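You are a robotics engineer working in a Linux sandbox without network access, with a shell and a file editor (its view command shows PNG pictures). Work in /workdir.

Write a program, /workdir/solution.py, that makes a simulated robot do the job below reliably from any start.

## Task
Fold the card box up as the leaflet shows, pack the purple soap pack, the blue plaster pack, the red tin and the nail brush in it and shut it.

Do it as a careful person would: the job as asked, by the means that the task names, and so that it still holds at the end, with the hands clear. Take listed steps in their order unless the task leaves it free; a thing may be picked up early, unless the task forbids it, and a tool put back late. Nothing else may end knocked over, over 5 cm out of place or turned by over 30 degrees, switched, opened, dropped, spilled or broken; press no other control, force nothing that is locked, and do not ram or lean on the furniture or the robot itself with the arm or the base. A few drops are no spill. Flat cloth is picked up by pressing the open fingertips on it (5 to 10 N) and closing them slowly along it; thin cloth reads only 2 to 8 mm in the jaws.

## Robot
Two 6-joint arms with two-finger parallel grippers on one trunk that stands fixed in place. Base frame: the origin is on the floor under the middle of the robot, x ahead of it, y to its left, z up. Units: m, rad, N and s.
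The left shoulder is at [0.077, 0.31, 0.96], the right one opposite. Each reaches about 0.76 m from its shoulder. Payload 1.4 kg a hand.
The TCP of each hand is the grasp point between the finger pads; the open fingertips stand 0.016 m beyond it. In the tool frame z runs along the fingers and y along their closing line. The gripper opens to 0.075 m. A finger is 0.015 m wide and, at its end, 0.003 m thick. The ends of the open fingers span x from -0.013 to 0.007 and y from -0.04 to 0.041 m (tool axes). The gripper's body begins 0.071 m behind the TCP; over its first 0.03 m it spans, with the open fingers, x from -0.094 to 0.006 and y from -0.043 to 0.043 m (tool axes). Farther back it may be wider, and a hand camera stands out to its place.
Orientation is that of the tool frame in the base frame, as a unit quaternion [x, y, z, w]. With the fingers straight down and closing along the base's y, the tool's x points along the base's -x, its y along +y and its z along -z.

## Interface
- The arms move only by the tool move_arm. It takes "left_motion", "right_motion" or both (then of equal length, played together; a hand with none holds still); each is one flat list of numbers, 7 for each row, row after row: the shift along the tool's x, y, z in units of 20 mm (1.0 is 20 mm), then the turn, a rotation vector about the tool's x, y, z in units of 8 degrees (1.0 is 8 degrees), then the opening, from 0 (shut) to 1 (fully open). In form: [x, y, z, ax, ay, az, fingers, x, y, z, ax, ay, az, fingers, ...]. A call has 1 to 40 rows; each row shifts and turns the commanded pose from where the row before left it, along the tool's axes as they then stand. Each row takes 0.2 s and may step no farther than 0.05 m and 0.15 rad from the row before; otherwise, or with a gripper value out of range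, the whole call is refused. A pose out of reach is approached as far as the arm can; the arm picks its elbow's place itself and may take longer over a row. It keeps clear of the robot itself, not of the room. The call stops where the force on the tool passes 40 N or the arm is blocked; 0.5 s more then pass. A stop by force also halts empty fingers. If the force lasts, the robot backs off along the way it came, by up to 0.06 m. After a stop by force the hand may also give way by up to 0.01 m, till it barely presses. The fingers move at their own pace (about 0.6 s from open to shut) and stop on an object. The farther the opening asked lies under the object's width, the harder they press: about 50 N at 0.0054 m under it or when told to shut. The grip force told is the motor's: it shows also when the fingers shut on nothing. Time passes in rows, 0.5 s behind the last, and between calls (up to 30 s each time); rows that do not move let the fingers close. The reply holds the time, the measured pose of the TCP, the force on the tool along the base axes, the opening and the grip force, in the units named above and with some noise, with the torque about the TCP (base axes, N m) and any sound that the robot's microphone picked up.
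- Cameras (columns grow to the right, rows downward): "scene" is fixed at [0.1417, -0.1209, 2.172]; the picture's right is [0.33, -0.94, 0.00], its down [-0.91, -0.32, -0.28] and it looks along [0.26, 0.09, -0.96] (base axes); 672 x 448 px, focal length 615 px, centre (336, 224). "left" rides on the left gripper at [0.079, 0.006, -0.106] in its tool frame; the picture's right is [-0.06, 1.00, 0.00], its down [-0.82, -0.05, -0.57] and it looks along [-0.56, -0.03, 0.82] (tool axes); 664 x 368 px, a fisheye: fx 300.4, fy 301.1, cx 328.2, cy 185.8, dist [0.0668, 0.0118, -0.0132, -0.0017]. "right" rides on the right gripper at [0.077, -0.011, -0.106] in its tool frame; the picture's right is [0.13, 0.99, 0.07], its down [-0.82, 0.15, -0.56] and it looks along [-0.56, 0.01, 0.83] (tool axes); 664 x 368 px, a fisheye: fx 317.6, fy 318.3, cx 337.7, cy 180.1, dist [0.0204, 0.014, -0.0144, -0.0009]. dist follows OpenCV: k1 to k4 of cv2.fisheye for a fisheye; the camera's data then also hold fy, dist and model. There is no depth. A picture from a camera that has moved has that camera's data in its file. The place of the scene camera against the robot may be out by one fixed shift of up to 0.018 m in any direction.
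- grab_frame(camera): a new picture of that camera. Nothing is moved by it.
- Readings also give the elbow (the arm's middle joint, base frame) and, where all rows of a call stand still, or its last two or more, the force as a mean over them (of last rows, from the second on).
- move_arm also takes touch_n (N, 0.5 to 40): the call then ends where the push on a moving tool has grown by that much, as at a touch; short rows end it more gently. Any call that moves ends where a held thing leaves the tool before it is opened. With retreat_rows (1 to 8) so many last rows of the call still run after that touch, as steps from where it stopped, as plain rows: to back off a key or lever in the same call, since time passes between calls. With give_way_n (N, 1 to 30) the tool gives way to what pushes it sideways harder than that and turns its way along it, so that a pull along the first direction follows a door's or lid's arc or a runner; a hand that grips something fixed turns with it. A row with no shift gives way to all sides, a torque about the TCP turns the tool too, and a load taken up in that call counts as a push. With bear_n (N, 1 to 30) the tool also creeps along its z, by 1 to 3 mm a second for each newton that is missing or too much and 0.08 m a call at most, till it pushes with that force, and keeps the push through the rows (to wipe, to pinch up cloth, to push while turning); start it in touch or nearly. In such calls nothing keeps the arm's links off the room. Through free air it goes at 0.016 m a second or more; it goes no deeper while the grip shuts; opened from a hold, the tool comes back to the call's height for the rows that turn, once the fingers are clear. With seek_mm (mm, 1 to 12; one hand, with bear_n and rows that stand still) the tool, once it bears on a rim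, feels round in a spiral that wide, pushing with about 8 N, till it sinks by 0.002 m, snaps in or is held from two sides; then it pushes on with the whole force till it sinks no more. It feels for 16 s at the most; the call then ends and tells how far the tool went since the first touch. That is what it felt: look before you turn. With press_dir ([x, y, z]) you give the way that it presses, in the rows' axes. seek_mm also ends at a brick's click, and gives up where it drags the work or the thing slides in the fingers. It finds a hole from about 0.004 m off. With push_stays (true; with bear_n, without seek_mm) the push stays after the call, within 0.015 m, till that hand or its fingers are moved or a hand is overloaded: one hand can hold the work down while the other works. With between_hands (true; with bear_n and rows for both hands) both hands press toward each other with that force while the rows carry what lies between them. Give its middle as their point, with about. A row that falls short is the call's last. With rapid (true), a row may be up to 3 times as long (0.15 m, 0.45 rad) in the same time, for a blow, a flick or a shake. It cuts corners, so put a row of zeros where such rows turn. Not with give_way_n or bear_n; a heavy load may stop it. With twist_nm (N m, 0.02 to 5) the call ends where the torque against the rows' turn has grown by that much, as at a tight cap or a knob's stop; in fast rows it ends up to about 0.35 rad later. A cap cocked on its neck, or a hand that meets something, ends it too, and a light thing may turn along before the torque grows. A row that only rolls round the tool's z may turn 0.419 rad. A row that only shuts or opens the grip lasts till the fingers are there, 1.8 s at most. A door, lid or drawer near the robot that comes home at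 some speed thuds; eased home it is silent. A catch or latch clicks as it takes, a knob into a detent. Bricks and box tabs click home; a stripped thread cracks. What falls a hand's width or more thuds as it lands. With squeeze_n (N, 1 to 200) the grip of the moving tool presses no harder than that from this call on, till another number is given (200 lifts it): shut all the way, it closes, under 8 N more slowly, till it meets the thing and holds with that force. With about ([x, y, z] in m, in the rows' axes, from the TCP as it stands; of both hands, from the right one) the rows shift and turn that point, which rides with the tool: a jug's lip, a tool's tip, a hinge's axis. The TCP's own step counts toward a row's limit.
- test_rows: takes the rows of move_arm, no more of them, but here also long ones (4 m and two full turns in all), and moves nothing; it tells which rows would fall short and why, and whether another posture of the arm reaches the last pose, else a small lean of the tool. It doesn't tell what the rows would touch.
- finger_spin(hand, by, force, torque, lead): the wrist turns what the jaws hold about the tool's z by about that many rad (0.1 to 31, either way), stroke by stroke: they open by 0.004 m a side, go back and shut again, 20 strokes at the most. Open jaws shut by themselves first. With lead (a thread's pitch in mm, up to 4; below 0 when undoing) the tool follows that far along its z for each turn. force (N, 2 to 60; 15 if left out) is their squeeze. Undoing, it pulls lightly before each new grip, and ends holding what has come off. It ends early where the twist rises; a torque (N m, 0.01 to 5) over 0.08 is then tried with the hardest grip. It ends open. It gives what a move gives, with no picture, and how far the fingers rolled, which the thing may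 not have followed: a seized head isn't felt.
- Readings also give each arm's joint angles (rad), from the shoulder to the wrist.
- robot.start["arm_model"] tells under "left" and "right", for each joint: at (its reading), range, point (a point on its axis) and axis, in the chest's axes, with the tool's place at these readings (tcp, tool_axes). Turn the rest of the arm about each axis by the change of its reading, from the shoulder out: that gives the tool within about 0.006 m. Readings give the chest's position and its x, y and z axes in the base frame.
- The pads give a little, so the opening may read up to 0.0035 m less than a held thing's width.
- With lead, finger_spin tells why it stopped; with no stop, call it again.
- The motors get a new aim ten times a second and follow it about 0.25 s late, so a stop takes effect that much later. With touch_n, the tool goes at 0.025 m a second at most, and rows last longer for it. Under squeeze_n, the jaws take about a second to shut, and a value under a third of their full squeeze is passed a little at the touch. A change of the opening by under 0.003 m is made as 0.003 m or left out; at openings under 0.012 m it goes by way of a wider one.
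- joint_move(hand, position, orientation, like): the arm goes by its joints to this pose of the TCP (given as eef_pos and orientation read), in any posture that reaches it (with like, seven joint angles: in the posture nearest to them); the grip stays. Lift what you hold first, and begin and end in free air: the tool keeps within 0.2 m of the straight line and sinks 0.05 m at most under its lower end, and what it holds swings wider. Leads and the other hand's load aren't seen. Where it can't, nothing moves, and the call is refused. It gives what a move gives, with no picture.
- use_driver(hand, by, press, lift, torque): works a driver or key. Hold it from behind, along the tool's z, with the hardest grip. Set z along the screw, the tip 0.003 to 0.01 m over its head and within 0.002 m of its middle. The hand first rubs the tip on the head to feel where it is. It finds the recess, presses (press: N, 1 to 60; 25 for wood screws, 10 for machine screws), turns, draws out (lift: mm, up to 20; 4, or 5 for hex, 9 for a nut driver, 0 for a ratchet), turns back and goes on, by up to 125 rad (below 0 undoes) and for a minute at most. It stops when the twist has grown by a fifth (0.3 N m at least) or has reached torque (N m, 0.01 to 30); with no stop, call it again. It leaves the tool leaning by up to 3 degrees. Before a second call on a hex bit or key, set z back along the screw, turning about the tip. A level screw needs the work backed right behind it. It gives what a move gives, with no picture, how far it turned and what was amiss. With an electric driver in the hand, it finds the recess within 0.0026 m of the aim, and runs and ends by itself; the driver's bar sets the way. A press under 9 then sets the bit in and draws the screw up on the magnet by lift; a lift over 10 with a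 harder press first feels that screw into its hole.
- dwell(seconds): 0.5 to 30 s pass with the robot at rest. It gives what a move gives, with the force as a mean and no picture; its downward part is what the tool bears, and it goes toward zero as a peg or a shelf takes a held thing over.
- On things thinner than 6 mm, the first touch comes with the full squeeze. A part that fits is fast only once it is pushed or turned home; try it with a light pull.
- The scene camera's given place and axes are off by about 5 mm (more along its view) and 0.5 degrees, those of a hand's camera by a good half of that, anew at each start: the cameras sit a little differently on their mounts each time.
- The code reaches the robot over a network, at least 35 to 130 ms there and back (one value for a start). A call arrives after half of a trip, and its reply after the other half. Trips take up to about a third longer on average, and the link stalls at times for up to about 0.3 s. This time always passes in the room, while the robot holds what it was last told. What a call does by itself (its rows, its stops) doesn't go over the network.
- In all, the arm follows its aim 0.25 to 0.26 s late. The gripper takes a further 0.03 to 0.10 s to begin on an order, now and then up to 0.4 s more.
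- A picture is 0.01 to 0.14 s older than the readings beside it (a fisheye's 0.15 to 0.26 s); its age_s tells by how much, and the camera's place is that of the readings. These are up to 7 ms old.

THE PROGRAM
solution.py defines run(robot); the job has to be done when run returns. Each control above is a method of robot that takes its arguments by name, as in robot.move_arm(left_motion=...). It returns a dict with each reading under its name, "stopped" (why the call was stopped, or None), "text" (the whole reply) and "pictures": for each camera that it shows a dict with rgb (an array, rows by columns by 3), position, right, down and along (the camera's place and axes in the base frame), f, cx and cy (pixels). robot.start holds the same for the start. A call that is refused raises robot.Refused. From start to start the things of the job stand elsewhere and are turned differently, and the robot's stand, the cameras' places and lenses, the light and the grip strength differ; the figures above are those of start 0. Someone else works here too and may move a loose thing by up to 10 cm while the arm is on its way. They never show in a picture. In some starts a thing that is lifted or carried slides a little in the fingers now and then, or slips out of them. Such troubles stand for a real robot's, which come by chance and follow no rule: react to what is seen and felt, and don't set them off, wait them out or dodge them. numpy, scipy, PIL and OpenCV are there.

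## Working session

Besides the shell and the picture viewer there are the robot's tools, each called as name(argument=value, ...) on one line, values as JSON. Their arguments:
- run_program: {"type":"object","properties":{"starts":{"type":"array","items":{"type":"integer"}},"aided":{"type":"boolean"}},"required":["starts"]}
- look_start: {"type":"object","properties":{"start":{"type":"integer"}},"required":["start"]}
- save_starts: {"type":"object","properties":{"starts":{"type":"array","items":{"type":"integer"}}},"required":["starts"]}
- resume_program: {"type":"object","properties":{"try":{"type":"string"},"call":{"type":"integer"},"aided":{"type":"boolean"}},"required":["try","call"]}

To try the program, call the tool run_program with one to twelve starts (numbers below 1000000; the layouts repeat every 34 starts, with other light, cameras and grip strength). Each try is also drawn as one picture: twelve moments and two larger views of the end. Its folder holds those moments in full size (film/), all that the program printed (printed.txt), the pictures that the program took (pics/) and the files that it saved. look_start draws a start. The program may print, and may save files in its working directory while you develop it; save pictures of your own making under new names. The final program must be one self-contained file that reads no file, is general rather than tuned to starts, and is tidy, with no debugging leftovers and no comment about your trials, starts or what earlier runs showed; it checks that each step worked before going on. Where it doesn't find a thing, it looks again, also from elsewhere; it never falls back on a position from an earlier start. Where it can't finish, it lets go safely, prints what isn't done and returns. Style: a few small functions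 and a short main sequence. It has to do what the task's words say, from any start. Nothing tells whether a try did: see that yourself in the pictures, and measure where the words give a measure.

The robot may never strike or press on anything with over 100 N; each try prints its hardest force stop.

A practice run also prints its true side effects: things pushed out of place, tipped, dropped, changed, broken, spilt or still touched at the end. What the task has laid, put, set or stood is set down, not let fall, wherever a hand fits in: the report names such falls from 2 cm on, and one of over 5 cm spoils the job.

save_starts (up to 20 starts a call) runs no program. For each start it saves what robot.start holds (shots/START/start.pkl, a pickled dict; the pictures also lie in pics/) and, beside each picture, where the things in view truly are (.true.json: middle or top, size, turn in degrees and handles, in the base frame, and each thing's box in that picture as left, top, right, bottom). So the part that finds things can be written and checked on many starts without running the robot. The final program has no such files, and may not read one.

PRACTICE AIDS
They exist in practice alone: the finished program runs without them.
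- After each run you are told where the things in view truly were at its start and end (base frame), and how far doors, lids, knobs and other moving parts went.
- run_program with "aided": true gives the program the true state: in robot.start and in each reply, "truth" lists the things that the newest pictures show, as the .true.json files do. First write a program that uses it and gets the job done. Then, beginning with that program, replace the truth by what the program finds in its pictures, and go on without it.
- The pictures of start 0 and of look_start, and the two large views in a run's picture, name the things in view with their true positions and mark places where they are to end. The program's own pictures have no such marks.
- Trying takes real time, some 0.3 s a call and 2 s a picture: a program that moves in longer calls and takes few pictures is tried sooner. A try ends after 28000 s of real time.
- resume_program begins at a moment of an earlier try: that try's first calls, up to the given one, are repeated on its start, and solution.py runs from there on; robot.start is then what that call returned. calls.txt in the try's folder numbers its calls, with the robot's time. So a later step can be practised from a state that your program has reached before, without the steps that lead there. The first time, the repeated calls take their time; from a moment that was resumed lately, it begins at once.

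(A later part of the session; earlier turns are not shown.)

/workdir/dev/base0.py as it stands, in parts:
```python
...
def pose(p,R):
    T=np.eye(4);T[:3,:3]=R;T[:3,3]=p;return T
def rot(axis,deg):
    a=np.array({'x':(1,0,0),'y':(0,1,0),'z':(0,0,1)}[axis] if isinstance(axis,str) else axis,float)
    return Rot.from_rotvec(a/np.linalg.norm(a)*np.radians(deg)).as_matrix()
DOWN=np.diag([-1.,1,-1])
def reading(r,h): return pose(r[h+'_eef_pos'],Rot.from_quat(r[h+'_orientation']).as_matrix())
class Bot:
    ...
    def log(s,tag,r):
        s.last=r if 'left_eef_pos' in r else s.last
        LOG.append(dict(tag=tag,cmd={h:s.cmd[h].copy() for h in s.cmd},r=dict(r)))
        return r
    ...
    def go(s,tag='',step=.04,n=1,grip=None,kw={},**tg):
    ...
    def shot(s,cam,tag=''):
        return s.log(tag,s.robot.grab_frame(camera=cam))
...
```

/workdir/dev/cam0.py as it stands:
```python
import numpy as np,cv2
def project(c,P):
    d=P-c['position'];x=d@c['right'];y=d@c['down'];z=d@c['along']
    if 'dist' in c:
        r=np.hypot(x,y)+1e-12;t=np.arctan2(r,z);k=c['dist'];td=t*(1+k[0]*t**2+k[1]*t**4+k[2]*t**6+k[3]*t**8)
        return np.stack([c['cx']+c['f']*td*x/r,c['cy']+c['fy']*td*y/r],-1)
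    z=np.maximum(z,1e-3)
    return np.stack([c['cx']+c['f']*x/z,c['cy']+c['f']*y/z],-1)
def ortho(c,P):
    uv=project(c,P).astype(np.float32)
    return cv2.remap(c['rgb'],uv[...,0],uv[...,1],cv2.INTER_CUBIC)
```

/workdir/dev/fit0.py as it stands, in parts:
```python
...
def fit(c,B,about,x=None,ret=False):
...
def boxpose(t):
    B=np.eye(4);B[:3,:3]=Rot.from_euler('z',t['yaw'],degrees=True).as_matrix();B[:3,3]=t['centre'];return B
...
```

```bash
cd /workdir && cat > dev/kin0.py <<'EOF'
import pickle,numpy as np
from scipy.spatial.transform import Rotation as Rot
np.set_printoptions(suppress=True,precision=4,linewidth=200)
def fk(m,q):
    T=np.eye(4);out=[]
    for i in range(7):
        a=np.array(m['axis'][i]);p=np.array(m['point'][i])
        out.append(np.r_[T[:3,:3]@p+T[:3,3],T[:3,:3]@a])
        S=np.eye(4);S[:3,:3]=Rot.from_rotvec(a*(q[i]-m['at'][i])).as_matrix();S[:3,3]=p-S[:3,:3]@p;T=T@S
    E=np.eye(4);E[:3,:3]=np.array(m['tool_axes']).T;E[:3,3]=m['tcp']
    return np.array(out),T@E
for h in('left','right'):
    A=[];E=[]
    for i in range(34):
        m=pickle.load(open(f'shots/{i}/start.pkl','rb'))['arm_model'][h]
        a,e=fk(m,[0,0,0,np.pi/2,np.pi/2,np.pi/2,0]);A.append(a);E.append(e)
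    print(np.mean(A,0),np.std(A,0).max());print(np.mean(E,0),np.std(E,0).max())
L=pickle.load(open('runs/003_start18/log.pkl','rb'))
for l in L[::3]:
    r=l['r']
    if 'left_eef_pos' in r: print([fk(L[0]['r']['arm_model'][h],r[h+'_joint angles'])[1][:3,3]+[0,0,.96]-r[h+'_eef_pos'] for h in('left','right')],r['left_joint angles'],r['right_joint angles'])
EOF
python3 dev/kin0.py
```

```text
[[ 0.06    0.3    -0.0409  0.      0.     -1.    ]
 [ 0.08    0.3    -0.     -0.      1.      0.    ]
 [ 0.08    0.3     0.      0.      0.      0.    ]
 [ 0.08    0.3     0.264  -0.      1.      0.    ]
 [ 0.325   0.3     0.324  -0.      1.      0.    ]
 [ 0.3645  0.3     0.25    1.      0.     -0.    ]
 [ 0.325   0.3     0.2147  0.      0.      1.    ]] 9.389399390408255e-05
[[-1.     -0.     -0.      0.281 ]
 [-0.      1.     -0.      0.3   ]
 [ 0.     -0.     -1.      0.0837]
 [ 0.      0.      0.      1.    ]] 9.16349570305312e-05
[[ 0.06   -0.3    -0.0409  0.      0.      1.    ]
 [ 0.08   -0.3    -0.     -0.      1.      0.    ]
 [ 0.08   -0.3    -0.      0.      0.      0.    ]
 [ 0.08   -0.3     0.264  -0.      1.     -0.    ]
 [ 0.325  -0.3     0.324  -0.      1.     -0.    ]
 [ 0.3645 -0.3     0.25   -1.      0.      0.    ]
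 [ 0.325  -0.3     0.2147 -0.      0.     -1.    ]] 8.525200128693385e-05
[[-1.      0.     -0.      0.281 ]
 [ 0.      1.      0.     -0.3   ]
 [ 0.      0.     -1.      0.0837]
 [ 0.      0.      0.      1.    ]] 9.200307162193268e-05
[array([-0.0003,  0.0004, -0.0001]), array([ 0.0002, -0.0001, -0.    ])] [-0.41, 0.431, 0.0, 1.435, 1.264, 1.58, -0.4] [-0.843, 0.405, 0.0, 1.471, 1.255, 1.571, -0.834]
[array([ 0.0002, -0.0002, -0.0001]), array([-0.0001, -0.0002, -0.    ])] [0.29, 0.286, 0.0, 1.415, 1.435, 1.571, 0.281] [-0.843, 0.405, 0.0, 1.471, 1.255, 1.571, -0.834]
[array([-0.0003,  0.0004,  0.0002]), array([ 0.    , -0.0002, -0.    ])] [0.415, 0.757, 0.0, 0.667, 1.477, 1.637, 0.4] [-0.843, 0.405, 0.0, 1.471, 1.255, 1.571, -0.834]
[array([-0.    , -0.    , -0.0003]), array([-0.0001, -0.0002, -0.    ])] [-0.309, 0.175, 0.0, 1.538, 1.51, 1.593, -0.274] [-0.843, 0.405, 0.0, 1.471, 1.255, 1.571, -0.834]
[array([0.0003, 0.    , 0.0001]), array([ 0.0003, -0.    ,  0.0001])] [-0.312, 0.173, 0.0, 1.538, 1.518, 1.593, -0.298] [0.295, 0.986, 0.0, 0.935, 1.436, 1.513, 0.26]
[array([ 0.    , -0.0001,  0.0002]), array([-0.0004, -0.0001, -0.0001])] [-0.312, 0.173, 0.0, 1.538, 1.52, 1.593, -0.3] [-0.014, 0.565, 0.0, 1.248, 1.339, 1.562, 0.014]
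```

```bash
cd /workdir/dev && cat > kin.py <<'EOF'
SIDE={'left':1,'right':-1}
LOW=np.array([-2.58,-1.535,-1.535,-3.106,-1.535,-2.059]);HIGH=np.array([2.58,2.059,1.483,-.035,1.535,2.059])
def joints(r,h):
    q=np.array(r[h+'_joint angles']);s=SIDE[h]
    return np.array([-s*q[0],q[1],q[3]-np.pi/2,q[4]-np.pi/2,s*(q[5]-np.pi/2),s*q[6]])
LINKS=[((0,0,0),(0,0,1)),((.02,0,0),(0,1,0)),((0,0,.264),(0,1,0)),((.245,0,.06),(0,1,0)),((0,0,-.074),(1,0,0)),((0,0,0),(0,0,1))]
def frames(h,a):
    T=pose((.06,.3*SIDE[h],.96),np.eye(3));out=[]
    for (p,ax),v in zip(LINKS,a):
        T=T@pose(p,cv2.Rodrigues(np.array(ax,float)*v)[0]);out.append(T)
    return out+[T@pose((-.044,0,-.1663),DOWN)]
def ik(h,T):
    W=(T@[-.044,0,-.1663,1])[:3]-(.06,.3*SIDE[h],.96)
    a1=np.arctan2(W[1],W[0]);M=rot('z',-np.degrees(a1))@T[:3,:3]@DOWN
    p=np.arctan2(M[0,2],M[2,2]);a5=-np.arcsin(np.clip(M[1,2],-1,1));a6=np.arctan2(M[1,0],M[1,1])
    r=np.hypot(*W[:2])-.02+.074*np.sin(p);z=W[2]+.074*np.cos(p);d=np.hypot(r,z);l1=.264;l2=np.hypot(.245,.06)
    e=np.arccos(np.clip((d*d-l1*l1-l2*l2)/(2*l1*l2),-1,1))
    a2=np.arctan2(r,z)-np.arctan2(l2*np.sin(e),l1+l2*np.cos(e));a3=e-np.arctan2(.245,.06)
    a=np.array([a1,a2,a3,p-a2-a3,a5,a6])
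    return a,min((a-LOW).min(),(HIGH-a).min(),(l1+l2-d)*10)
EOF
cat > e2.py <<'EOF'
def main(b):
    rng=np.random.default_rng(1)
    c=b.last['truth'][0]['centre']
    b.go('home',left=pose((.3,.45,.95),DOWN),right=pose((.3,-.45,.95),DOWN))
    for h in SIDE:
        n=0
        while n<16:
            p=np.array([rng.uniform(.3,.55),rng.uniform(-.15,.25)*SIDE[h],rng.uniform(.79,.86)])
            T=pose(p,rot('z',-SIDE[h]*rng.uniform(-40,130))@rot('y',rng.uniform(-30,25))@rot('x',rng.uniform(-30,30))@DOWN)
            if ik(h,T)[1]<.15: continue
            b.go('cal',grip=[1,0,1,.5][n%4],**{h:T});n+=1
            b.log('dwell',b.robot.dwell(seconds=1.0));b.shot(h,'cal')
        b.go('home',**{h:pose((.3,.45*SIDE[h],.95),DOWN)})
    print('\n'*3+' '*2500)
EOF
cat base0.py kin.py e2.py > ../solution.py
```

```text
(no output)
```

run_program(starts=[16,50], aided=true)

```text
start 16: the program ran to its end; ended at 134 s after 99 calls; force stops 0; side effects: none; picture: runs/004_start16/film.png
truly, at the start (base frame, m): card box middle [0.412, -0.129, 0.742], turned 1.0 degrees; purple soap pack middle [0.484, 0.269, 0.752], turned 66.0 degrees; card box inside top [0.412, -0.127, 0.744], turned 1.0 degrees; blue plaster pack middle [0.373, -0.433, 0.75], turned -16.0 degrees; red tin middle [0.596, 0.329, 0.75], turned -70.0 degrees; nail brush middle [0.553, -0.408, 0.752], turned 9.0 degrees; card box lid flap middle [0.408, 0.178, 0.742], turned to 0.0 degrees (shut 90.0, open 0.0); card box inner wall middle [0.414, -0.294, 0.742], turned to -0.0 degrees (shut 90.0, open 0.0); card box left front ear middle [0.291, -0.238, 0.742], turned to -0.0 degrees (shut 90.0, open 0.0); card box wall top middle [0.414, -0.265, 0.742], turned to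 -0.0 degrees (shut 90.0, open 0.0); card box left lid wing middle [0.297, 0.082, 0.742], turned to 0.0 degrees (shut 90.0, open 0.0); card box front wall middle [0.413, -0.236, 0.742], turned to -0.0 degrees (shut 90.0, open 0.0); card box lid middle [0.409, 0.08, 0.742], turned to 0.0 degrees (shut 90.0, open 0.0)
truly, at the end (base frame, m): card box middle [0.412, -0.129, 0.742], turned 1.0 degrees; purple soap pack middle [0.484, 0.269, 0.752], turned 66.0 degrees; card box inside top [0.412, -0.127, 0.744], turned 1.0 degrees; blue plaster pack middle [0.373, -0.433, 0.75], turned -16.0 degrees; red tin middle [0.596, 0.329, 0.75], turned -70.0 degrees; nail brush middle [0.553, -0.408, 0.752], turned 9.0 degrees; card box inner wall middle [0.414, -0.294, 0.742], turned to -0.0 degrees (shut 90.0, open 0.0); card box left front ear middle [0.291, -0.238, 0.742], turned to -0.0 degrees (shut 90.0, open 0.0); card box wall top middle [0.414, -0.265, 0.742], turned to -0.0 degrees (shut 90.0, open 0.0); card box front wall middle [0.413, -0.236, 0.742], turned to -0.0 degrees (shut 90.0, open 0.0); card box lid flap middle [0.408, 0.178, 0.742], turned to 0.0 degrees (shut 90.0, open 0.0); card box right front ear middle [0.535, -0.235, 0.742], turned to -0.0 degrees (shut 90.0, open 0.0); card box left side middle [0.29, -0.131, 0.742], turned to 0.0 degrees (shut 90.0, open 0.0); card box left lid wing middle [0.297, 0.082, 0.742], turned to 0.0 degrees (shut 90.0, open 0.0); card box lid middle [0.409, 0.08, 0.742], turned to 0.0 degrees (shut 90.0, open 0.0); card box right side middle [0.534, -0.128, 0.742], turned to 0.0 degrees (shut 90.0, open 0.0)
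truly, parts that move: card box lid flap turns from 90 (shut) to 0 (open) degrees: 0 at the start, 0 to 0 on the way, 0 at the end; card box inner wall turns from 90 (shut) to 0 (open) degrees: -0 at the start, -0 to -0 on the way, -0 at the end; card box left front ear turns from 90 (shut) to 0 (open) degrees: -0 at the start, -0 to -0 on the way, -0 at the end; card box wall top turns from 90 (shut) to 0 (open) degrees: -0 at the start, -0 to -0 on the way, -0 at the end; card box left lid wing turns from 90 (shut) to 0 (open) degrees: 0 at the start, 0 to 0 on the way, 0 at the end; card box front wall turns from 90 (shut) to 0 (open) degrees: -0 at the start, -0 to -0 on the way, -0 at the end; card box lid turns from 90 (shut) to 0 (open) degrees: 0 at the start, 0 to 0 on the way, 0 at the end; card box right front ear turns from 90 (shut) to 0 (open) degrees: -0 at the start, -0 to -0 on the way, -0 at the end

start 50: the program ran to its end; ended at 137 s after 99 calls; force stops 0; side effects: none; picture: runs/004_start50/film.png
truly, at the start (base frame, m): card box middle [0.412, -0.129, 0.742], turned 1.0 degrees; purple soap pack middle [0.484, 0.269, 0.752], turned 66.0 degrees; card box inside top [0.412, -0.127, 0.744], turned 1.0 degrees; blue plaster pack middle [0.373, -0.433, 0.75], turned -16.0 degrees; red tin middle [0.596, 0.329, 0.75], turned -70.0 degrees; nail brush middle [0.553, -0.408, 0.752], turned 9.0 degrees; card box left lid wing middle [0.297, 0.082, 0.742], turned to 0.0 degrees (shut 90.0, open 0.0); card box left side middle [0.29, -0.131, 0.742], turned to 0.0 degrees (shut 90.0, open 0.0); card box left front ear middle [0.291, -0.238, 0.742], turned to -0.0 degrees (shut 90.0, open 0.0); card box left back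 ear middle [0.289, -0.024, 0.742], turned to 0.0 degrees (shut 90.0, open 0.0); card box lid middle [0.409, 0.08, 0.742], turned to 0.0 degrees (shut 90.0, open 0.0); card box front wall middle [0.413, -0.236, 0.742], turned to -0.0 degrees (shut 90.0, open 0.0); card box lid flap middle [0.408, 0.178, 0.742], turned to 0.0 degrees (shut 90.0, open 0.0); card box wall top middle [0.414, -0.265, 0.742], turned to -0.0 degrees (shut 90.0, open 0.0); card box back wall middle [0.411, -0.022, 0.742], turned to -0.0 degrees (shut 90.0, open 0.0); card box inner wall middle [0.414, -0.294, 0.742], turned to -0.0 degrees (shut 90.0, open 0.0)
truly, at the end (base frame, m): card box middle [0.412, -0.129, 0.742], turned 1.0 degrees; purple soap pack middle [0.484, 0.269, 0.752], turned 66.0 degrees; card box inside top [0.412, -0.127, 0.744], turned 1.0 degrees; blue plaster pack middle [0.373, -0.433, 0.75], turned -16.0 degrees; red tin middle [0.596, 0.329, 0.75], turned -70.0 degrees; nail brush middle [0.553, -0.408, 0.752], turned 9.0 degrees; card box inner wall middle [0.414, -0.294, 0.742], turned to -0.0 degrees (shut 90.0, open 0.0); card box left front ear middle [0.291, -0.238, 0.742], turned to -0.0 degrees (shut 90.0, open 0.0); card box wall top middle [0.414, -0.265, 0.742], turned to -0.0 degrees (shut 90.0, open 0.0); card box front wall middle [0.413, -0.236, 0.742], turned to -0.0 degrees (shut 90.0, open 0.0); card box lid flap middle [0.408, 0.178, 0.742], turned to 0.0 degrees (shut 90.0, open 0.0); card box right front ear middle [0.535, -0.235, 0.742], turned to -0.0 degrees (shut 90.0, open 0.0); card box left side middle [0.29, -0.131, 0.742], turned to 0.0 degrees (shut 90.0, open 0.0); card box left lid wing middle [0.297, 0.082, 0.742], turned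 to 0.0 degrees (shut 90.0, open 0.0); card box lid middle [0.409, 0.08, 0.742], turned to 0.0 degrees (shut 90.0, open 0.0); card box right side middle [0.534, -0.128, 0.742], turned to 0.0 degrees (shut 90.0, open 0.0)
truly, parts that move: card box left lid wing turns from 90 (shut) to 0 (open) degrees: 0 at the start, 0 to 0 on the way, 0 at the end; card box left side turns from 90 (shut) to 0 (open) degrees: 0 at the start, 0 to 0 on the way, 0 at the end; card box left front ear turns from 90 (shut) to 0 (open) degrees: -0 at the start, -0 to -0 on the way, -0 at the end; card box left back ear turns from 90 (shut) to 0 (open) degrees: 0 at the start, 0 to 0 on the way, 0 at the end; card box lid turns from 90 (shut) to 0 (open) degrees: 0 at the start, 0 to 0 on the way, 0 at the end; card box front wall turns from 90 (shut) to 0 (open) degrees: -0 at the start, -0 to -0 on the way, -0 at the end; card box lid flap turns from 90 (shut) to 0 (open) degrees: 0 at the start, 0 to 0 on the way, 0 at the end; card box wall top turns from 90 (shut) to 0 (open) degrees: -0 at the start, -0 to -0 on the way, -0 at the end
```

```bash
cd /workdir && cat > dev/cal0.py <<'EOF'
from fit0 import *
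exec(open('/workdir/dev/base0.py').read());exec(open('/workdir/dev/kin.py').read())
np.set_printoptions(suppress=True,precision=1,linewidth=200)
for run_ in sys.argv[1:]:
    L=pickle.load(open(run_+'/log.pkl','rb'));B=boxpose(L[0]['r']['truth'][0]);D={'left':[],'right':[]}
    for l in L:
        r=l['r']
        if 'left_eef_pos' in r: prev=last if l['tag']!='start' else r;last=r
        for h,c in r.get('pictures',{}).items():
            if h=='scene': continue
            T=reading(last,h);a=joints(last,h)
            try: x,n,m=fit(c,B,T[:3,3])
            except Exception: continue
            if n>90 and m<.35: D[h].append((a,T,x,ik(h,l['cmd'][h])[0]))
            if run_==sys.argv[1]: print(h[0],np.degrees(a).round().astype(int),'dTCP',x[:3]*1e3,'deg',np.degrees(x[3:]),n,round(m,2),'jerr',np.degrees(a-ik(h,l['cmd'][h])[0]),((T-l['cmd'][h])[:3,3]*1e3))
    pickle.dump(D,open(run_+'/cal.pkl','wb'))
EOF
python3 dev/cal0.py runs/004_start16 runs/004_start50
```

```text
r [-45  23  -7 -17  -1  44] dTCP [-4.  -8.6 -2.2] deg [-2.4 -1.9  2. ] 239 0.09 jerr [ 0.  -0.   0.  -0.1 -0.  -0.1] [0. 0. 0.]
l [ 25   6  10 -16   1 -24] dTCP [-5.  -1.  -3.6] deg [-1.8  0.7  2.2] 360 0.13 jerr [ 0.1  0.  -0.   0.1 -0.  -0. ] [0. 0. 0.]
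l [-19  19  32 -72 -12 -18] dTCP [-3.   6.7 -7.2] deg [-0.   1.9  1.8] 220 0.17 jerr [ 0.2 -0.9 -0.1  0.7  0.5 -0.5] [1.9 3.  5.5]
l [-27  61 -40 -31  33  22] dTCP [ 0.5 10.3 -7.2] deg [0.4 0.7 2.1] 88 0.22 jerr [ 0.3 -1.6  1.6 -1.2 -0.9 -0.7] [0.4 0.1 5.5]
l [-38  49 -12 -14   4  67] dTCP [ 0.9  9.1 -4.3] deg [1.2 0.9 2.5] 184 0.19 jerr [ 0.2  1.6 -0.8  0.7  0.7 -0.6] [ 0.1  4.7 -6.1]
l [-26   1  51 -75 -10 -62] dTCP [-1.7  6.4 -8.8] deg [0.4 2.2 1.6] 214 0.13 jerr [-0.2  0.8 -0.7  0.9  0.4  0.6] [-0.5  0.5 -1.6]
l [-30  24  15 -37 -21 -94] dTCP [ 1.2  7.6 -5.5] deg [1.3 1.9 2.3] 245 0.11 jerr [ 0.4 -1.1  1.3 -0.8  0.6  0.5] [0.3 4.7 1.4]
l [-42  34   9 -37   0 -42] dTCP [ 0.8  8.5 -6.4] deg [1.4 0.8 2.5] 196 0.26 jerr [ 0.2 -1.1  1.1 -1.  -0.7 -0.4] [-0.6 -0.4  1.7]
l [-14  39  -7 -37  -8  -9] dTCP [-1.7  5.4 -3.3] deg [0.1 2.2 1.9] 231 0.16 jerr [-0.1 -1.2  1.  -0.3  0.6 -0.5] [-1.5  1.9  3.8]
l [-55  48 -17 -39  11  41] dTCP [ 1.9 12.2 -9.8] deg [1.4 1.3 1.7] 312 0.21 jerr [-0.1 -1.2  1.1 -0.6 -0.8 -0.6] [-2.4 -1.3  5.1]
l [-25  43  -6 -57  14 -67] dTCP [ 2.5  8.2 -9.6] deg [0.7 2.7 1.7] 177 0.22 jerr [ 0.   1.7 -0.7  0.8  0.6  0.7] [ -2.9   2.9 -11.1]
l [-24  55 -25 -40 -26 -21] dTCP [ 0.5  6.2 -6.1] deg [0.9 3.  1.6] 179 0.15 jerr [-0.2 -1.2 -0.8  1.   0.7 -0.7] [ 3.3 -1.  11.9]
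l [-30  57 -32 -46 -18 -68] dTCP [  3.6  11.  -11.8] deg [0.4 3.3 1.8] 123 0.14 jerr [ 0.3 -0.9 -0.1  0.8 -0.5  0.4] [-0.7  1.   7.7]
l [-55  29  28 -82  12 -49] dTCP [  3.6  12.3 -11.7] deg [1.6 1.6 1.6] 170 0.15 jerr [-0.   1.4 -0.8  0.8 -0.9 -0.6] [-2.5 -0.6 -8. ]
l [-32  52 -24 -27  27  21] dTCP [ 2.7  9.8 -8. ] deg [-0.2  0.7  1.5] 125 0.09 jerr [-0.1 -1.3  1.  -0.6 -0.6 -0.5] [-0.8 -1.4  4.6]
l [ -9  29  13 -35  -5 -12] dTCP [-3.1  3.3 -5.4] deg [-0.2  1.2  2.3] 262 0.18 jerr [-0.1  1.5 -1.1 -0.2  0.6  0.5] [ 4.7  0.4 -4.6]
l [-24  31  16 -57  -4 -12] dTCP [-3.2  7.1 -5.6] deg [0.1 1.6 2. ] 229 0.18 jerr [ 0.1 -0.9 -1.1  1.2 -0.6  0.5] [ 3.7 -3.6  9.5]
l [-24   8  43 -57   1 -67] dTCP [-3.1  6.5 -6.5] deg [0.5 1.6 2.4] 177 0.13 jerr [ 0.   1.1 -1.1  1.  -0.5  0.5] [-0.3 -1.2 -1.6]
r [ 47  39  -3 -52  29  10] dTCP [-0.7  6.5 -3. ] deg [ 0.6 -4.8  0.8] 133 0.18 jerr [-0.1 -1.2  1.1  0.3 -1.2 -0.7] [ 0.1 -6.2  1.8]
r [ 49  25  33 -81 -10  31] dTCP [-1.3  6.6  4.9] deg [ 0.1 -3.6  1.3] 181 0.11 jerr [-0.4  1.4 -0.9  0.9  0.7 -0.7] [-0.7 -1.8 -6.5]
r [ 47  56 -25 -35  27   6] dTCP [-2.5  8.  -6.2] deg [ 0.9 -4.7  1.8] 138 0.2 jerr [ 0.2 -1.2  0.9 -0.3 -0.8  0.9] [-0.1 -0.7  3.9]
r [ 28  41   7 -72 -25  86] dTCP [-3.6  9.6  6.6] deg [-0.8 -2.4  1.5] 105 0.13 jerr [ 0.   1.7 -0.8  0.5  1.1 -0.6] [ -1.6   2.3 -12.1]
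r [ 54  36  14 -65 -13   8] dTCP [-1.2  7.1  1.7] deg [ 0.2 -3.9  1.6] 187 0.14 jerr [-0.1  1.3 -0.2  0.3 -0.8  0.5] [ 0.6 -5.3 -7.6]
r [ 38  30  26 -78 -30 -12] dTCP [-0.9  7.4  6. ] deg [-0.8 -3.1  1.4] 184 0.1 jerr [ 0.2  1.3 -0.5  0.2  1.1  0.8] [-2.6  2.8 -7.5]
r [ 51  23  35 -88  -5  57] dTCP [-2.6  6.3  7. ] deg [ 0.1 -3.7  1.1] 170 0.23 jerr [-0.5  1.3  0.8 -1.3 -0.7 -0.3] [  0.8  -6.9 -10.4]
r [ 56  25  30 -79  -9  54] dTCP [-3.3  7.5  5.9] deg [ 0.4 -3.5  1.4] 166 0.25 jerr [-0.4 -0.9  1.2 -1.4  0.8  0.9] [ 0.2 -0.6  1.4]
r [ 21  27  32 -97  -4 -48] dTCP [-1.6  2.8  7.2] deg [-1.5 -3.5  1. ] 157 0.12 jerr [ 0.5 -0.9 -0.2  0.5 -0.7  0.5] [0.9 1.5 6.1]
r [  8  24  32 -80  20  71] dTCP [-0.3  2.9  6.6] deg [-1.6 -3.7  1.4] 194 0.14 jerr [ 0.4  1.4  0.9 -0.7 -0.8 -0.6] [ -7.5  -0.9 -13.2]
r [ 35  35   3 -44   6  10] dTCP [ 1.7  5.1 -0. ] deg [ 0.  -4.   1.9] 222 0.19 jerr [-0.2 -1.   1.  -0.6  0.3  0.6] [-0.7 -0.9  2.3]
r [ 28  22  23 -64  12 -21] dTCP [-0.   3.1  0.9] deg [-0.8 -4.4  1.8] 245 0.14 jerr [ 0.6  1.3 -0.8  0.5 -1.1  0.6] [ 0.2 -0.2 -5.9]
r [ 50  54 -30 -28   3  -1] dTCP [-0.8  8.4 -2.9] deg [ 0.4 -4.   1.5] 174 0.12 jerr [-0.2 -1.2  1.  -0.8  0.4 -0.6] [0.  0.9 4.5]
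r [ 34  17  40 -67  -1  81] dTCP [-0.8  8.9  5.4] deg [-0.3 -3.6  1.9] 205 0.17 jerr [ 0.6  1.2 -0.7  0.3 -0.6 -0.7] [-0.7  1.4 -3.8]
r [ 54  34  13 -56 -26  13] dTCP [-1.9  8.6  1.4] deg [ 0.2 -3.6  1.7] 174 0.16 jerr [-0.5 -1.   1.3 -1.1  1.   0.7] [-0.5 -1.9  0.7]
r [ 42  38   0 -42  12  26] dTCP [-0.5  7.8 -1.2] deg [ 0.3 -4.3  2. ] 176 0.15 jerr [ 0.3 -1.   0.9 -0.3 -1.  -0.4] [-1.4 -1.7  2.8]
```

```bash
cd /workdir && cat > dev/cal1.py <<'EOF'
from fit0 import *
exec(open('/workdir/dev/base0.py').read());exec(open('/workdir/dev/kin.py').read())
np.set_printoptions(suppress=True,precision=2,linewidth=200)
def grav(h,a):
    F=frames(h,a);ms=[(1,1.47,(0,0,.132)),(2,.98,(.12,0,.054)),(3,.47,(.03,0,-.05)),(4,.4,(0,0,-.035)),(5,.7,(0,0,-.085))]
    t=np.zeros(6)
    for k,m,p in ms:
        c=(F[k]@np.r_[p,1])[:3]
        for j in range(k+1): t[j]+=np.cross(c-F[j][:3,3],[0,0,-9.8*m])@(F[j][:3,:3]@LINKS[j][1])
    return t
for run_ in sys.argv[1:]:
    D=pickle.load(open(run_+'/cal.pkl','rb'))
    for h in D:
      for name,use in(('off',[0]),('+cam',[0,3]),('+grav',[0,1,3]),('+lash',[0,1,2,3]),('+base',[0,1,2,3,4])):
        def f(p):
            p=p.reshape(5,6)*np.isin(range(5),use)[:,None];o=[]
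            for a,T,x,ac in D[h]:
                g=grav(h,a)
                M=frames(h,a+np.radians(p[0]+p[1]*g+p[2]*np.degrees(ac-a)))[-1]@pose(p[3,:3]/1e3,Rot.from_rotvec(np.radians(p[3,3:])).as_matrix())
                M=pose(p[4,:3]/1e3,np.eye(3))@M;M0=frames(h,a)[-1]
                o.append(np.r_[(M[:3,3]-M0[:3,3]-x[:3])*1e3,3*np.degrees(Rot.from_matrix(M[:3,:3]@M0[:3,:3].T).as_rotvec()-x[3:])])
            return np.r_[np.ravel(o),(p/np.array([[3]*6,[1]*6,[.3]*6,[3]*3+[.3]*3,[3]*6])).ravel()]
        s=least_squares(f,np.zeros(30),loss='soft_l1');r=s.fun[:-30].reshape(-1,6)
        print(h,name,'rms',np.sqrt((r**2).mean(0)),*[s.x.reshape(5,6)[u] for u in use] if name in('off','+lash') else '')
print(grav(h,D[h][3][0]))
EOF
python3 dev/cal1.py runs/004_start16 runs/004_start50
```

```text
left off rms [1.89 2.08 1.68 1.24 1.8  0.8 ] [ 1.19  1.33 -0.35  0.81 -0.32  0.85]
left +cam rms [1.75 1.98 1.57 1.13 1.66 0.82]
left +grav rms [1.5  1.99 1.45 1.22 1.45 0.8 ]
left +lash rms [1.44 1.85 1.43 1.23 1.36 0.64] [ 1.07  0.49  0.99  1.35 -0.22  0.96] [ 0.    0.04 -0.35  0.85  0.14 -0.  ] [-0.67 -0.04 -0.08 -0.15  0.03 -0.01] [ 0.57  0.55  4.64  0.15 -0.04 -0.01]
left +base rms [1.19 0.76 1.31 1.2  1.04 0.65]
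right off rms [3.01 2.31 1.8  1.42 1.73 1.01] [ 1.75 -1.37  2.43 -3.89 -2.45  0.73]
right +cam rms [3.34 2.01 1.47 1.29 1.5  0.9 ]
right +grav rms [3.14 2.07 0.97 1.46 1.42 0.91]
right +lash rms [3.04 2.18 0.97 1.45 1.41 0.79] [ 1.56 -2.13  1.6  -3.71 -2.39  0.83] [-0.    0.11  0.14  0.06  0.24 -0.  ] [-0.18  0.02  0.08  0.03 -0.07 -0.1 ] [-1.79  1.03 -1.48  0.14 -0.4  -0.02]
right +base rms [0.47 0.84 1.05 1.18 1.09 0.64]
left off rms [2.38 2.65 2.35 0.8  1.34 0.81] [ 1.08  1.61 -0.49  0.58 -0.18  1.2 ]
left +cam rms [2.18 1.9  1.8  0.78 1.25 0.83]
left +grav rms [1.89 1.95 1.67 0.74 1.14 0.81]
left +lash rms [1.85 1.83 1.57 0.74 1.14 0.63] [ 1.08  0.91 -0.15  1.32 -0.18  1.18] [-0.    0.   -0.1   0.78  0.74  0.  ] [-0.37 -0.11 -0.04  0.05  0.14 -0.11] [-0.9   1.12  5.5  -0.07 -0.16 -0.02]
left +base rms [1.71 0.93 1.46 0.67 0.81 0.63]
right off rms [2.14 2.35 1.37 1.08 1.1  1.04] [ 1.51 -0.58  1.58 -3.76 -2.21  0.82]
right +cam rms [2.07 1.36 1.41 1.14 1.15 0.98]
right +grav rms [1.92 1.33 0.85 1.24 1.01 0.98]
right +lash rms [1.78 1.39 0.81 1.32 1.   0.88] [ 1.5  -2.43  1.96 -3.53 -2.19  0.75] [ 0.    0.14  0.05 -0.04  0.29  0.  ] [-0.21 -0.01  0.04 -0.01 -0.07 -0.14] [-3.44 -0.8   1.95  0.03 -0.31 -0.  ]
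right +base rms [0.51 0.73 0.9  0.78 0.84 0.78]
[ 0.    9.91  4.92  0.62  0.15 -0.  ]
```

```bash
cd /workdir && cat > dev/kp.py <<'EOF'
from fit0 import *
exec(open('/workdir/dev/base0.py').read());exec(open('/workdir/dev/kin.py').read())
exec(open('/workdir/dev/cal1.py').read().split('for run_')[0])
E=[];Tq=[];G=[];A=[]
for run_ in sys.argv[1:]:
    for l in pickle.load(open(run_+'/log.pkl','rb')):
        r=l['r']
        if l['tag']!='dwell': continue
        for h in SIDE:
            a=joints(r,h)
            if abs(r[h+'_eef_pos'][1])>.4: continue
            F=frames(h,a);p=F[-1][:3,3]
            J=np.array([np.r_[np.cross(F[j][:3,:3]@LINKS[j][1],p-F[j][:3,3]),F[j][:3,:3]@LINKS[j][1]] for j in range(6)])
            Tq.append(J@np.r_[r[h+'_mean force'],r[h+'_moment']]);E.append(a-ik(h,l['cmd'][h])[0]);G.append(grav(h,a));A.append(a)
E,Tq,G,A=map(np.array,(E,Tq,G,A))
for j in range(6):
    print(j,'kp',np.polyfit(E[:,j],Tq[:,j],1),np.corrcoef(E[:,j],Tq[:,j])[0,1].round(2))
    d=np.r_[0,np.diff(A[:,j])]
    for s in(1,-1):
        m=s*d>.08;e=np.degrees(E[m,j]);print('   dir',s,'err',np.percentile(e,[5,25,50,75,95]),np.polyfit(G[m,j]+1e-6*np.random.rand(m.sum()),e,1) if 0<j<5 else '')
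EOF
python3 dev/kp.py runs/004_start16 runs/004_start50
```

```text
0 kp [20.15  0.04] 0.47
   dir 1 err [-0.5  -0.21 -0.15 -0.06  0.13] 
   dir -1 err [-0.08  0.09  0.26  0.4   0.54] 
1 kp [-6.28  0.1 ] -0.49
   dir 1 err [-1.8  -1.32 -1.16 -1.11 -0.96] [-0.1  -0.14]
   dir -1 err [0.82 1.23 1.36 1.44 1.64] [0.12 0.26]
2 kp [38.   -0.03] 0.9
   dir 1 err [-1.07 -0.78 -0.68 -0.39  0.5 ] [ 0.12 -1.12]
   dir -1 err [-0.25  0.95  1.07  1.34  2.06] [-0.57  4.  ]
3 kp [-22.52   0.11] -0.6
   dir 1 err [-1.35 -0.97 -0.6   0.11  0.7 ] [-0.44 -0.32]
   dir -1 err [-1.08  0.35  0.53  0.83  1.13] [0.1  0.36]
4 kp [0.04 0.02] 0.01
   dir 1 err [-1.12 -0.88 -0.75 -0.64 -0.5 ] [ 0.7 -0.7]
   dir -1 err [0.4  0.57 0.67 0.79 1.06] [1.17 0.53]
5 kp [ 0.59 -0.01] 0.1
   dir 1 err [-0.73 -0.67 -0.58 -0.46 -0.29] 
   dir -1 err [0.39 0.47 0.57 0.67 0.84] 
```

```bash
cd /workdir/dev && df -h /workdir | tail -1; free -g | head -2; mkdir -p src && cat > src/10_kin.py <<'EOF'
import cv2
import numpy as np
from scipy.ndimage import gaussian_filter1d, map_coordinates
from scipy.optimize import least_squares
from scipy.spatial.transform import Rotation

# ---------------------------------------------------------------- poses (mm, degrees)

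X, Y, Z = np.eye(3)
DOWN = np.diag([-1.0, 1.0, -1.0])


def unit(v):
    v = np.asarray(v, float)
    return v / (np.linalg.norm(v, axis=-1, keepdims=True) + 1e-12)


def turn(degrees):
    """Rotation matrix of a rotation vector given in degrees."""
    return cv2.Rodrigues(np.radians(np.asarray(degrees, float)))[0]


def turn_of(matrix):
    return Rotation.from_matrix(matrix[:3, :3]).as_rotvec(degrees=True)


def pose(position=(0, 0, 0), axes=np.eye(3)):
    out = np.eye(4)
    out[:3, :3], out[:3, 3] = axes, position
    return out


def nudge(six):
    return pose(six[:3], turn(six[3:]))


def inverse(frame):
    return pose(-frame[:3, 3] @ frame[:3, :3], frame[:3, :3].T)


def carry(frame, points):
    return np.asarray(points, float) @ frame[:3, :3].T + frame[:3, 3]


def blend(a, b, share):
    twist = turn_of(a[:3, :3].T @ b[:3, :3])
    return pose(a[:3, 3] + share * (b[:3, 3] - a[:3, 3]), a[:3, :3] @ turn(share * twist))


# ---------------------------------------------------------------- arm geometry

SIDE = {"left": 1, "right": -1}
LINKS = [((0, 0, 0), Z), ((20, 0, 0), Y), ((0, 0, 264), Y), ((245, 0, 60), Y), ((0, 0, -74), X), ((0, 0, 0), Z)]
LOW = np.array([-148.0, -88, -88, -178, -88, -118])
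HIGH = np.array([148.0, 118, 85, -2, 88, 118])
TIP = pose((0, 0, 16))  # the fingertips' frame in the tool frame
FLANGE = pose((-44, 0, -166.3), DOWN) @ TIP
JAW = 75.0


def joints_of(reply, side):
    q, s = np.degrees(reply[side + "_joint angles"]), SIDE[side]
    return np.array([-s * q[0], q[1], q[3] - 90, q[4] - 90, s * (q[5] - 90), s * q[6]])


def tip_of(reply, side):
    axes = Rotation.from_quat(reply[side + "_orientation"]).as_matrix()
    return pose(1000 * np.array(reply[side + "_eef_pos"]), axes) @ TIP


def shoulder(side):
    return np.array([60.0, 300 * SIDE[side], 960])


def link_frames(side, joints):
    """The frames of the six joints and, last, of the fingertips."""
    frame, out = pose(shoulder(side)), []
    for (offset, axis), angle in zip(LINKS, joints):
        frame = frame @ pose(offset, turn(axis * angle))
        out.append(frame)
    return out + [frame @ FLANGE]


def solve_joints(side, tip):
    """Joint angles for a fingertip pose and their margin to the limits (negative: out of reach)."""
    flange = tip @ inverse(FLANGE)
    wrist = flange[:3, 3] - shoulder(side)
    yaw = np.arctan2(wrist[1], wrist[0])
    m = turn(-Z * np.degrees(yaw)) @ flange[:3, :3]
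    pitch = np.arctan2(m[0, 2], m[2, 2])
    out, up = np.hypot(*wrist[:2]) - 20 + 74 * np.sin(pitch), wrist[2] + 74 * np.cos(pitch)
    span, upper, fore = np.hypot(out, up), 264, np.hypot(245, 60)
    bend = np.arccos(np.clip((span**2 - upper**2 - fore**2) / (2 * upper * fore), -1, 1))
    lift = np.arctan2(out, up) - np.arctan2(fore * np.sin(bend), upper + fore * np.cos(bend))
    elbow = bend - np.arctan2(245, 60)
    sway, roll = -np.arcsin(np.clip(m[1, 2], -1, 1)), np.arctan2(m[1, 0], m[1, 1])
    joints = np.degrees([yaw, lift, elbow, pitch - lift - elbow, sway, roll])
    return joints, min((joints - LOW).min(), (HIGH - joints).min(), upper + fore - span)
EOF
cat > proto.py <<'EOF'
import pickle
class Tap:
    """logs every call"""
    def __init__(s,robot): s._r=robot;s.start=robot.start;s.Refused=robot.Refused;s.log=[dict(name='start',kw={},r=s._strip(robot.start))];s.truth={};s._t(robot.start)
    def _strip(s,r): return {k:({c:{a:b for a,b in p.items() if a!='rgb'} for c,p in v.items()} if k=='pictures' else v) for k,v in r.items()}
    def _t(s,r):
        for t in r.get('truth',[]): s.truth[t['name'].replace('card box ','')]=t
    def __getattr__(s,n):
        def f(**kw):
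            r=getattr(s._r,n)(**kw);s.log.append(dict(name=n,kw=kw,r=s._strip(r)));s._t(r);return r
        return f
np.set_printoptions(suppress=True,precision=1,linewidth=220)
def run(robot):
    global TAP
    TAP=Tap(robot)
    try: main(TAP)
    finally:
        pickle.dump(TAP.log,open('log.pkl','wb'));print(' '*3000)
def box_true():
    t=TAP.truth['card box'];return pose(1000*np.array(t['centre']),turn(Z*t['yaw']))
def state():
    t=TAP.truth['card box']
    return f"#{len(TAP.log)-1} box {[int(1000*v) for v in t['centre']]} {t['yaw']:.0f} t{t['tilt']} "+' '.join(f"{''.join(w[0] for w in n.split())}={v['now']:.0f}" for n,v in TAP.truth.items() if abs(v.get('now',0))>0.5)
def drag_of(side,j):
    F=link_frames(side,j);r=lambda k:np.hypot(*(F[k][:2,3]-shoulder(side)[:2]))-20
    tau=(1.47*r(2)/2+.98*(r(2)+r(3))/2+.87*r(4)+.7*(r(4)+r(6))/2)*9.8e-3
    return np.array([.22,.2+.11*abs(tau),.85,.7,.7,.55])*.9
class Arm:
    def __init__(s,side,r,off):
        s.side=side;s.off=np.array(off[:6],float);s.base=pose(off[6:9]);s.tool=nudge(np.array(off[9:15]));s.read=joints_of(r,side);s.aim=tip_of(r,side);s.lead=np.zeros(6);s.goal=s.read.copy();s.jaw=r[side+'_width']*1000;s.target=s.tip()
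    def tip(s,j=None): return s.base@link_frames(s.side,(s.read if j is None else j)+s.off)[-1]@s.tool
    def solve(s,T):
        j,m=solve_joints(s.side,inverse(s.base)@T@inverse(s.tool));return j-s.off,m
    def aim_for(s,T):
        j,m=s.solve(T)
        if m<0: print('!! reach',s.side,T[:3,3],j,m)
        d=drag_of(s.side,j);s.lead=np.clip(s.lead+10*(j-s.goal),np.minimum(-d,s.lead),np.maximum(d,s.lead));s.goal=j;s.target=T
        return link_frames(s.side,np.clip(j+s.lead,LOW+.5,HIGH-.5))[-1]
class Bot:
    def __init__(s,robot,cal):
        s.robot=robot;s.arm={h:Arm(h,robot.start,cal[h]) for h in SIDE};s.last=robot.start
    def note(s,r):
        s.last=r
        for h in SIDE: s.arm[h].read=joints_of(r,h)
        if r['stopped']: print('!! stopped',r['stopped'])
        for l in r['text'].split('\n'):
            if not l.startswith(('left_','right_','chest','time_s','left joints allow','right joints allow')): print('   >>',l)
        return r
    def send(s,aims,jaws,**kw):
        rows={h:[] for h in aims}
        for k in range(len(next(iter(aims.values())))):
            st={h:TIP@inverse(s.arm[h].aim)@aims[h][k]@inverse(TIP) for h in aims}
            n=int(max(max(np.linalg.norm(d[:3,3])/45,np.linalg.norm(turn_of(d))/8) for d in st.values()))+1
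            for h in aims:
                for i in range(n):
                    d=inverse(blend(np.eye(4),st[h],i/n))@blend(np.eye(4),st[h],(i+1)/n)
                    rows[h].append([*d[:3,3]/20,*turn_of(d)/8,np.clip(jaws[h][k]/JAW,0,1)])
                s.arm[h].aim=aims[h][k];s.arm[h].jaw=jaws[h][k]
        for k in range(0,len(rows[h]),40):
            r=s.note(s.robot.move_arm(**{h+'_motion':[float(v) for v in np.ravel(rows[h][k:k+40])] for h in rows},**kw))
        return r
    def move(s,speed=25,kw={},**ways):
        """ways: side -> list of pose or (pose, jaw)"""
        ways={h:(w if isinstance(w,list) else [w]) for h,w in ways.items()}
        aims={h:[] for h in ways};jaws={h:[] for h in ways};jw={h:s.arm[h].jaw for h in ways}
        for k in range(max(map(len,ways.values()))):
            seg={}
            for h,w in ways.items():
                e=w[min(k,len(w)-1)];T,g=e if isinstance(e,tuple) else (e,jw[h]);seg[h]=(s.arm[h].target,T,jw[h],g);jw[h]=g
            n=int(max(max(np.linalg.norm((b-a)[:3,3])/speed,np.linalg.norm(turn_of(inverse(a)@b))/min(6,speed),abs(g1-g0)/speed) for a,b,g0,g1 in seg.values()))+1
            for h,(a,b,g0,g1) in seg.items():
                for i in range(1,n+1): aims[h].append(s.arm[h].aim_for(blend(a,b,i/n)));jaws[h].append(g0+(g1-g0)*i/n)
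        for h in ways: aims[h].append(aims[h][-1]);jaws[h].append(jaws[h][-1])
        return s.send(aims,jaws,**kw)
    def settle(s,h,tol=1.0):
        a=s.arm[h]
        for i in range(4):
            err=np.linalg.norm((a.tip()-a.target)[:3,3])
            if err<tol: break
            e=a.goal-a.read;d=drag_of(h,a.goal)
            a.lead=np.where(abs(e)<.08,a.lead,np.where(np.sign(e)*a.lead>.5*d,a.lead+e,np.sign(e)*.75*d));a.lead=np.clip(a.lead,-2*d,2*d)
            s.send({h:[a.aim_for(a.target)]*2},{h:[a.jaw]*2})
            print('     settle',h,round(err,1),e,'->',(a.tip()-a.target)[:3,3])
    def show(s,tag,B=None):
        B=box_true() if B is None else B
        print(tag,state(),*[f"| {h[0]} {(inverse(B)@a.tip())[:3,3]} e{B[:3,:3].T@(a.tip()-a.target)[:3,3]} F{np.round(s.last[h+'_wrist_force']).astype(int)} w{1000*s.last[h+'_width']:.1f}" for h,a in s.arm.items()])
    def shot(s,*cams):
        return [s.robot.grab_frame(camera=c)['pictures'][c] for c in cams]
EOF
cat > cal2.py <<'EOF'
from fit0 import *
exec(open('/workdir/dev/src/10_kin.py').read())
np.set_printoptions(suppress=True,precision=2,linewidth=200)
D=pickle.load(open(sys.argv[1]+'/cal.pkl','rb'));out={}
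for h in D:
    def f(p):
        o=[]
        for a,T,x,ac in D[h]:
            a=np.degrees(a);M=pose(p[6:9])@link_frames(h,a+p[:6])[-1]@nudge(p[9:])@inverse(TIP);M0=link_frames(h,a)[-1]@inverse(TIP)
            o.append(np.r_[M[:3,3]-M0[:3,3]-x[:3]*1e3,3*(turn_of(M[:3,:3]@M0[:3,:3].T)-np.degrees(x[3:]))])
        return np.r_[np.ravel(o),p/np.r_[[3]*6,[4]*3,[2]*3,[.3]*3]]
    out[h]=[round(float(v),2) for v in least_squares(f,np.zeros(15),loss='soft_l1').x]
print('CAL=',out)
EOF
python3 cal2.py ../runs/004_start16 | tee cal16.py
cat > e3.py <<'EOF'
for h in CAL: CAL[h][9:]=[0]*6
def main(robot):
    b=Bot(robot,CAL);B=box_true();L,R=b.arm['left'],b.arm['right']
    at=lambda x,y,z,yaw=0:B@pose((x,y,z),turn(Z*yaw)@DOWN)
    b.move(left=(at(0,345,60),0),right=(at(0,0,60),0));b.show('above')
    b.move(left=at(0,345,14),right=at(0,0,14));b.show('near');b.settle('left');b.settle('right');b.shot('left','right')
    for z in (10,6,2,-2,-6,-10,-14,-18,-26):
        b.move(left=at(0,345,z),right=at(0,0,z));b.show(f'z{z}')
    b.shot('left','right')
    for z in (-10,-2,4,10,40):
        b.move(left=at(0,345,z),right=at(0,0,z));b.show(f'z{z}')
    b.move(right=[at(-30,160,40),at(-30,160,10)]);b.move(right=at(-30,160,-18),speed=6);b.show('hold')
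    b.move(left=at(0,340,10));b.settle('left');b.move(left=at(0,340,-4),speed=4);b.show('down');b.shot('left')
    for y in(336,332,328,324,320,316):
        b.move(left=at(0,y,-4),speed=4);b.show(f'y{y}')
    b.shot('left')
    for th in(5,10,15,20,30,40,50,60):
        t=np.radians(th);b.move(left=at(0,285.6+3+42.4*np.cos(t)-15*np.cos(t),42.4*np.sin(t)-4*np.sin(t)),speed=4);b.show(f'th{th}')
    b.shot('left','scene')
    b.move(left=at(0,330,70));b.show('rel')
    b.note(robot.dwell(seconds=10));b.show('dwell')
EOF
cat src/10_kin.py proto.py cal16.py e3.py > ../solution.py
```

```text
/dev/vda        252G  1.6G   80G   2% /
               total        used        free      shared  buff/cache   available
Mem:               3           0           3           0           0           3
CAL= {'left': [0.8, 0.35, 1.09, 0.39, -0.18, 1.23, 5.57, -0.74, 0.24, 0.52, 0.81, 1.21, 0.19, -0.02, -0.02], 'right': [0.64, 0.1, 0.86, -3.48, -2.13, 1.67, -8.97, 2.07, 3.29, -0.87, 0.08, 0.07, 0.2, -0.36, -0.02]}
```

run_program(starts=[16], aided=true)

```text
start 16: the program ran to its end; ended at 61 s after 52 calls; force stops 0; side effects: cw kit lid is still touched; picture: runs/005_start16/film.png
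truly, at the start (base frame, m): card box middle [0.412, -0.129, 0.742], turned 1.0 degrees; purple soap pack middle [0.484, 0.269, 0.752], turned 66.0 degrees; card box inside top [0.412, -0.127, 0.744], turned 1.0 degrees; blue plaster pack middle [0.373, -0.433, 0.75], turned -16.0 degrees; red tin middle [0.596, 0.329, 0.75], turned -70.0 degrees; nail brush middle [0.553, -0.408, 0.752], turned 9.0 degrees; card box lid flap middle [0.408, 0.178, 0.742], turned to 0.0 degrees (shut 90.0, open 0.0); card box inner wall middle [0.414, -0.294, 0.742], turned to -0.0 degrees (shut 90.0, open 0.0); card box left front ear middle [0.291, -0.238, 0.742], turned to -0.0 degrees (shut 90.0, open 0.0); card box wall top middle [0.414, -0.265, 0.742], turned to -0.0 degrees (shut 90.0, open 0.0); card box left lid wing middle [0.297, 0.082, 0.742], turned to 0.0 degrees (shut 90.0, open 0.0); card box front wall middle [0.413, -0.236, 0.742], turned to -0.0 degrees (shut 90.0, open 0.0); card box lid middle [0.409, 0.08, 0.742], turned to 0.0 degrees (shut 90.0, open 0.0)
truly, at the end (base frame, m): card box middle [0.412, -0.129, 0.743], turned 1.0 degrees; purple soap pack middle [0.484, 0.269, 0.752], turned 66.0 degrees; card box inside top [0.412, -0.127, 0.744], turned 1.0 degrees; blue plaster pack middle [0.373, -0.433, 0.75], turned -16.0 degrees; red tin middle [0.596, 0.329, 0.75], turned -70.0 degrees; nail brush middle [0.553, -0.408, 0.752], turned 9.0 degrees; card box lid middle [0.409, 0.08, 0.742], turned to 0.0 degrees (shut 90.0, open 0.0); card box back wall middle [0.411, -0.022, 0.742], turned to -0.0 degrees (shut 90.0, open 0.0); card box lid flap middle [0.408, 0.178, 0.742], turned to 0.0 degrees (shut 90.0, open 0.0); card box left lid wing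 middle [0.297, 0.082, 0.743], turned to 0.0 degrees (shut 90.0, open 0.0); card box left back ear middle [0.289, -0.024, 0.742], turned to -0.0 degrees (shut 90.0, open 0.0); card box right lid wing middle [0.521, 0.085, 0.743], turned to 0.0 degrees (shut 90.0, open 0.0); card box right back ear middle [0.533, -0.021, 0.743], turned to -0.0 degrees (shut 90.0, open 0.0); card box left side middle [0.29, -0.131, 0.742], turned to 0.0 degrees (shut 90.0, open 0.0); card box right side middle [0.534, -0.127, 0.743], turned to -0.0 degrees (shut 90.0, open 0.0); card box front wall middle [0.413, -0.236, 0.743], turned to -0.0 degrees (shut 90.0, open 0.0)
truly, parts that move: card box lid flap turns from 90 (shut) to 0 (open) degrees: 0 at the start, 0 to 0 on the way, 0 at the end; card box inner wall turns from 90 (shut) to 0 (open) degrees: -0 at the start, -0 to -0 on the way, 0 at the end; card box left front ear turns from 90 (shut) to 0 (open) degrees: -0 at the start, -0 to -0 on the way, -0 at the end; card box wall top turns from 90 (shut) to 0 (open) degrees: -0 at the start, -0 to -0 on the way, 0 at the end; card box left lid wing turns from 90 (shut) to 0 (open) degrees: 0 at the start, 0 to 0 on the way, 0 at the end; card box front wall turns from 90 (shut) to 0 (open) degrees: -0 at the start, -0 to -0 on the way, -0 at the end; card box lid turns from 90 (shut) to 0 (open) degrees: 0 at the start, 0 to 0 on the way, 0 at the end; card box back wall turns from 90 (shut) to 0 (open) degrees: -0 at the start, -0 to -0 on the way, -0 at the end
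```

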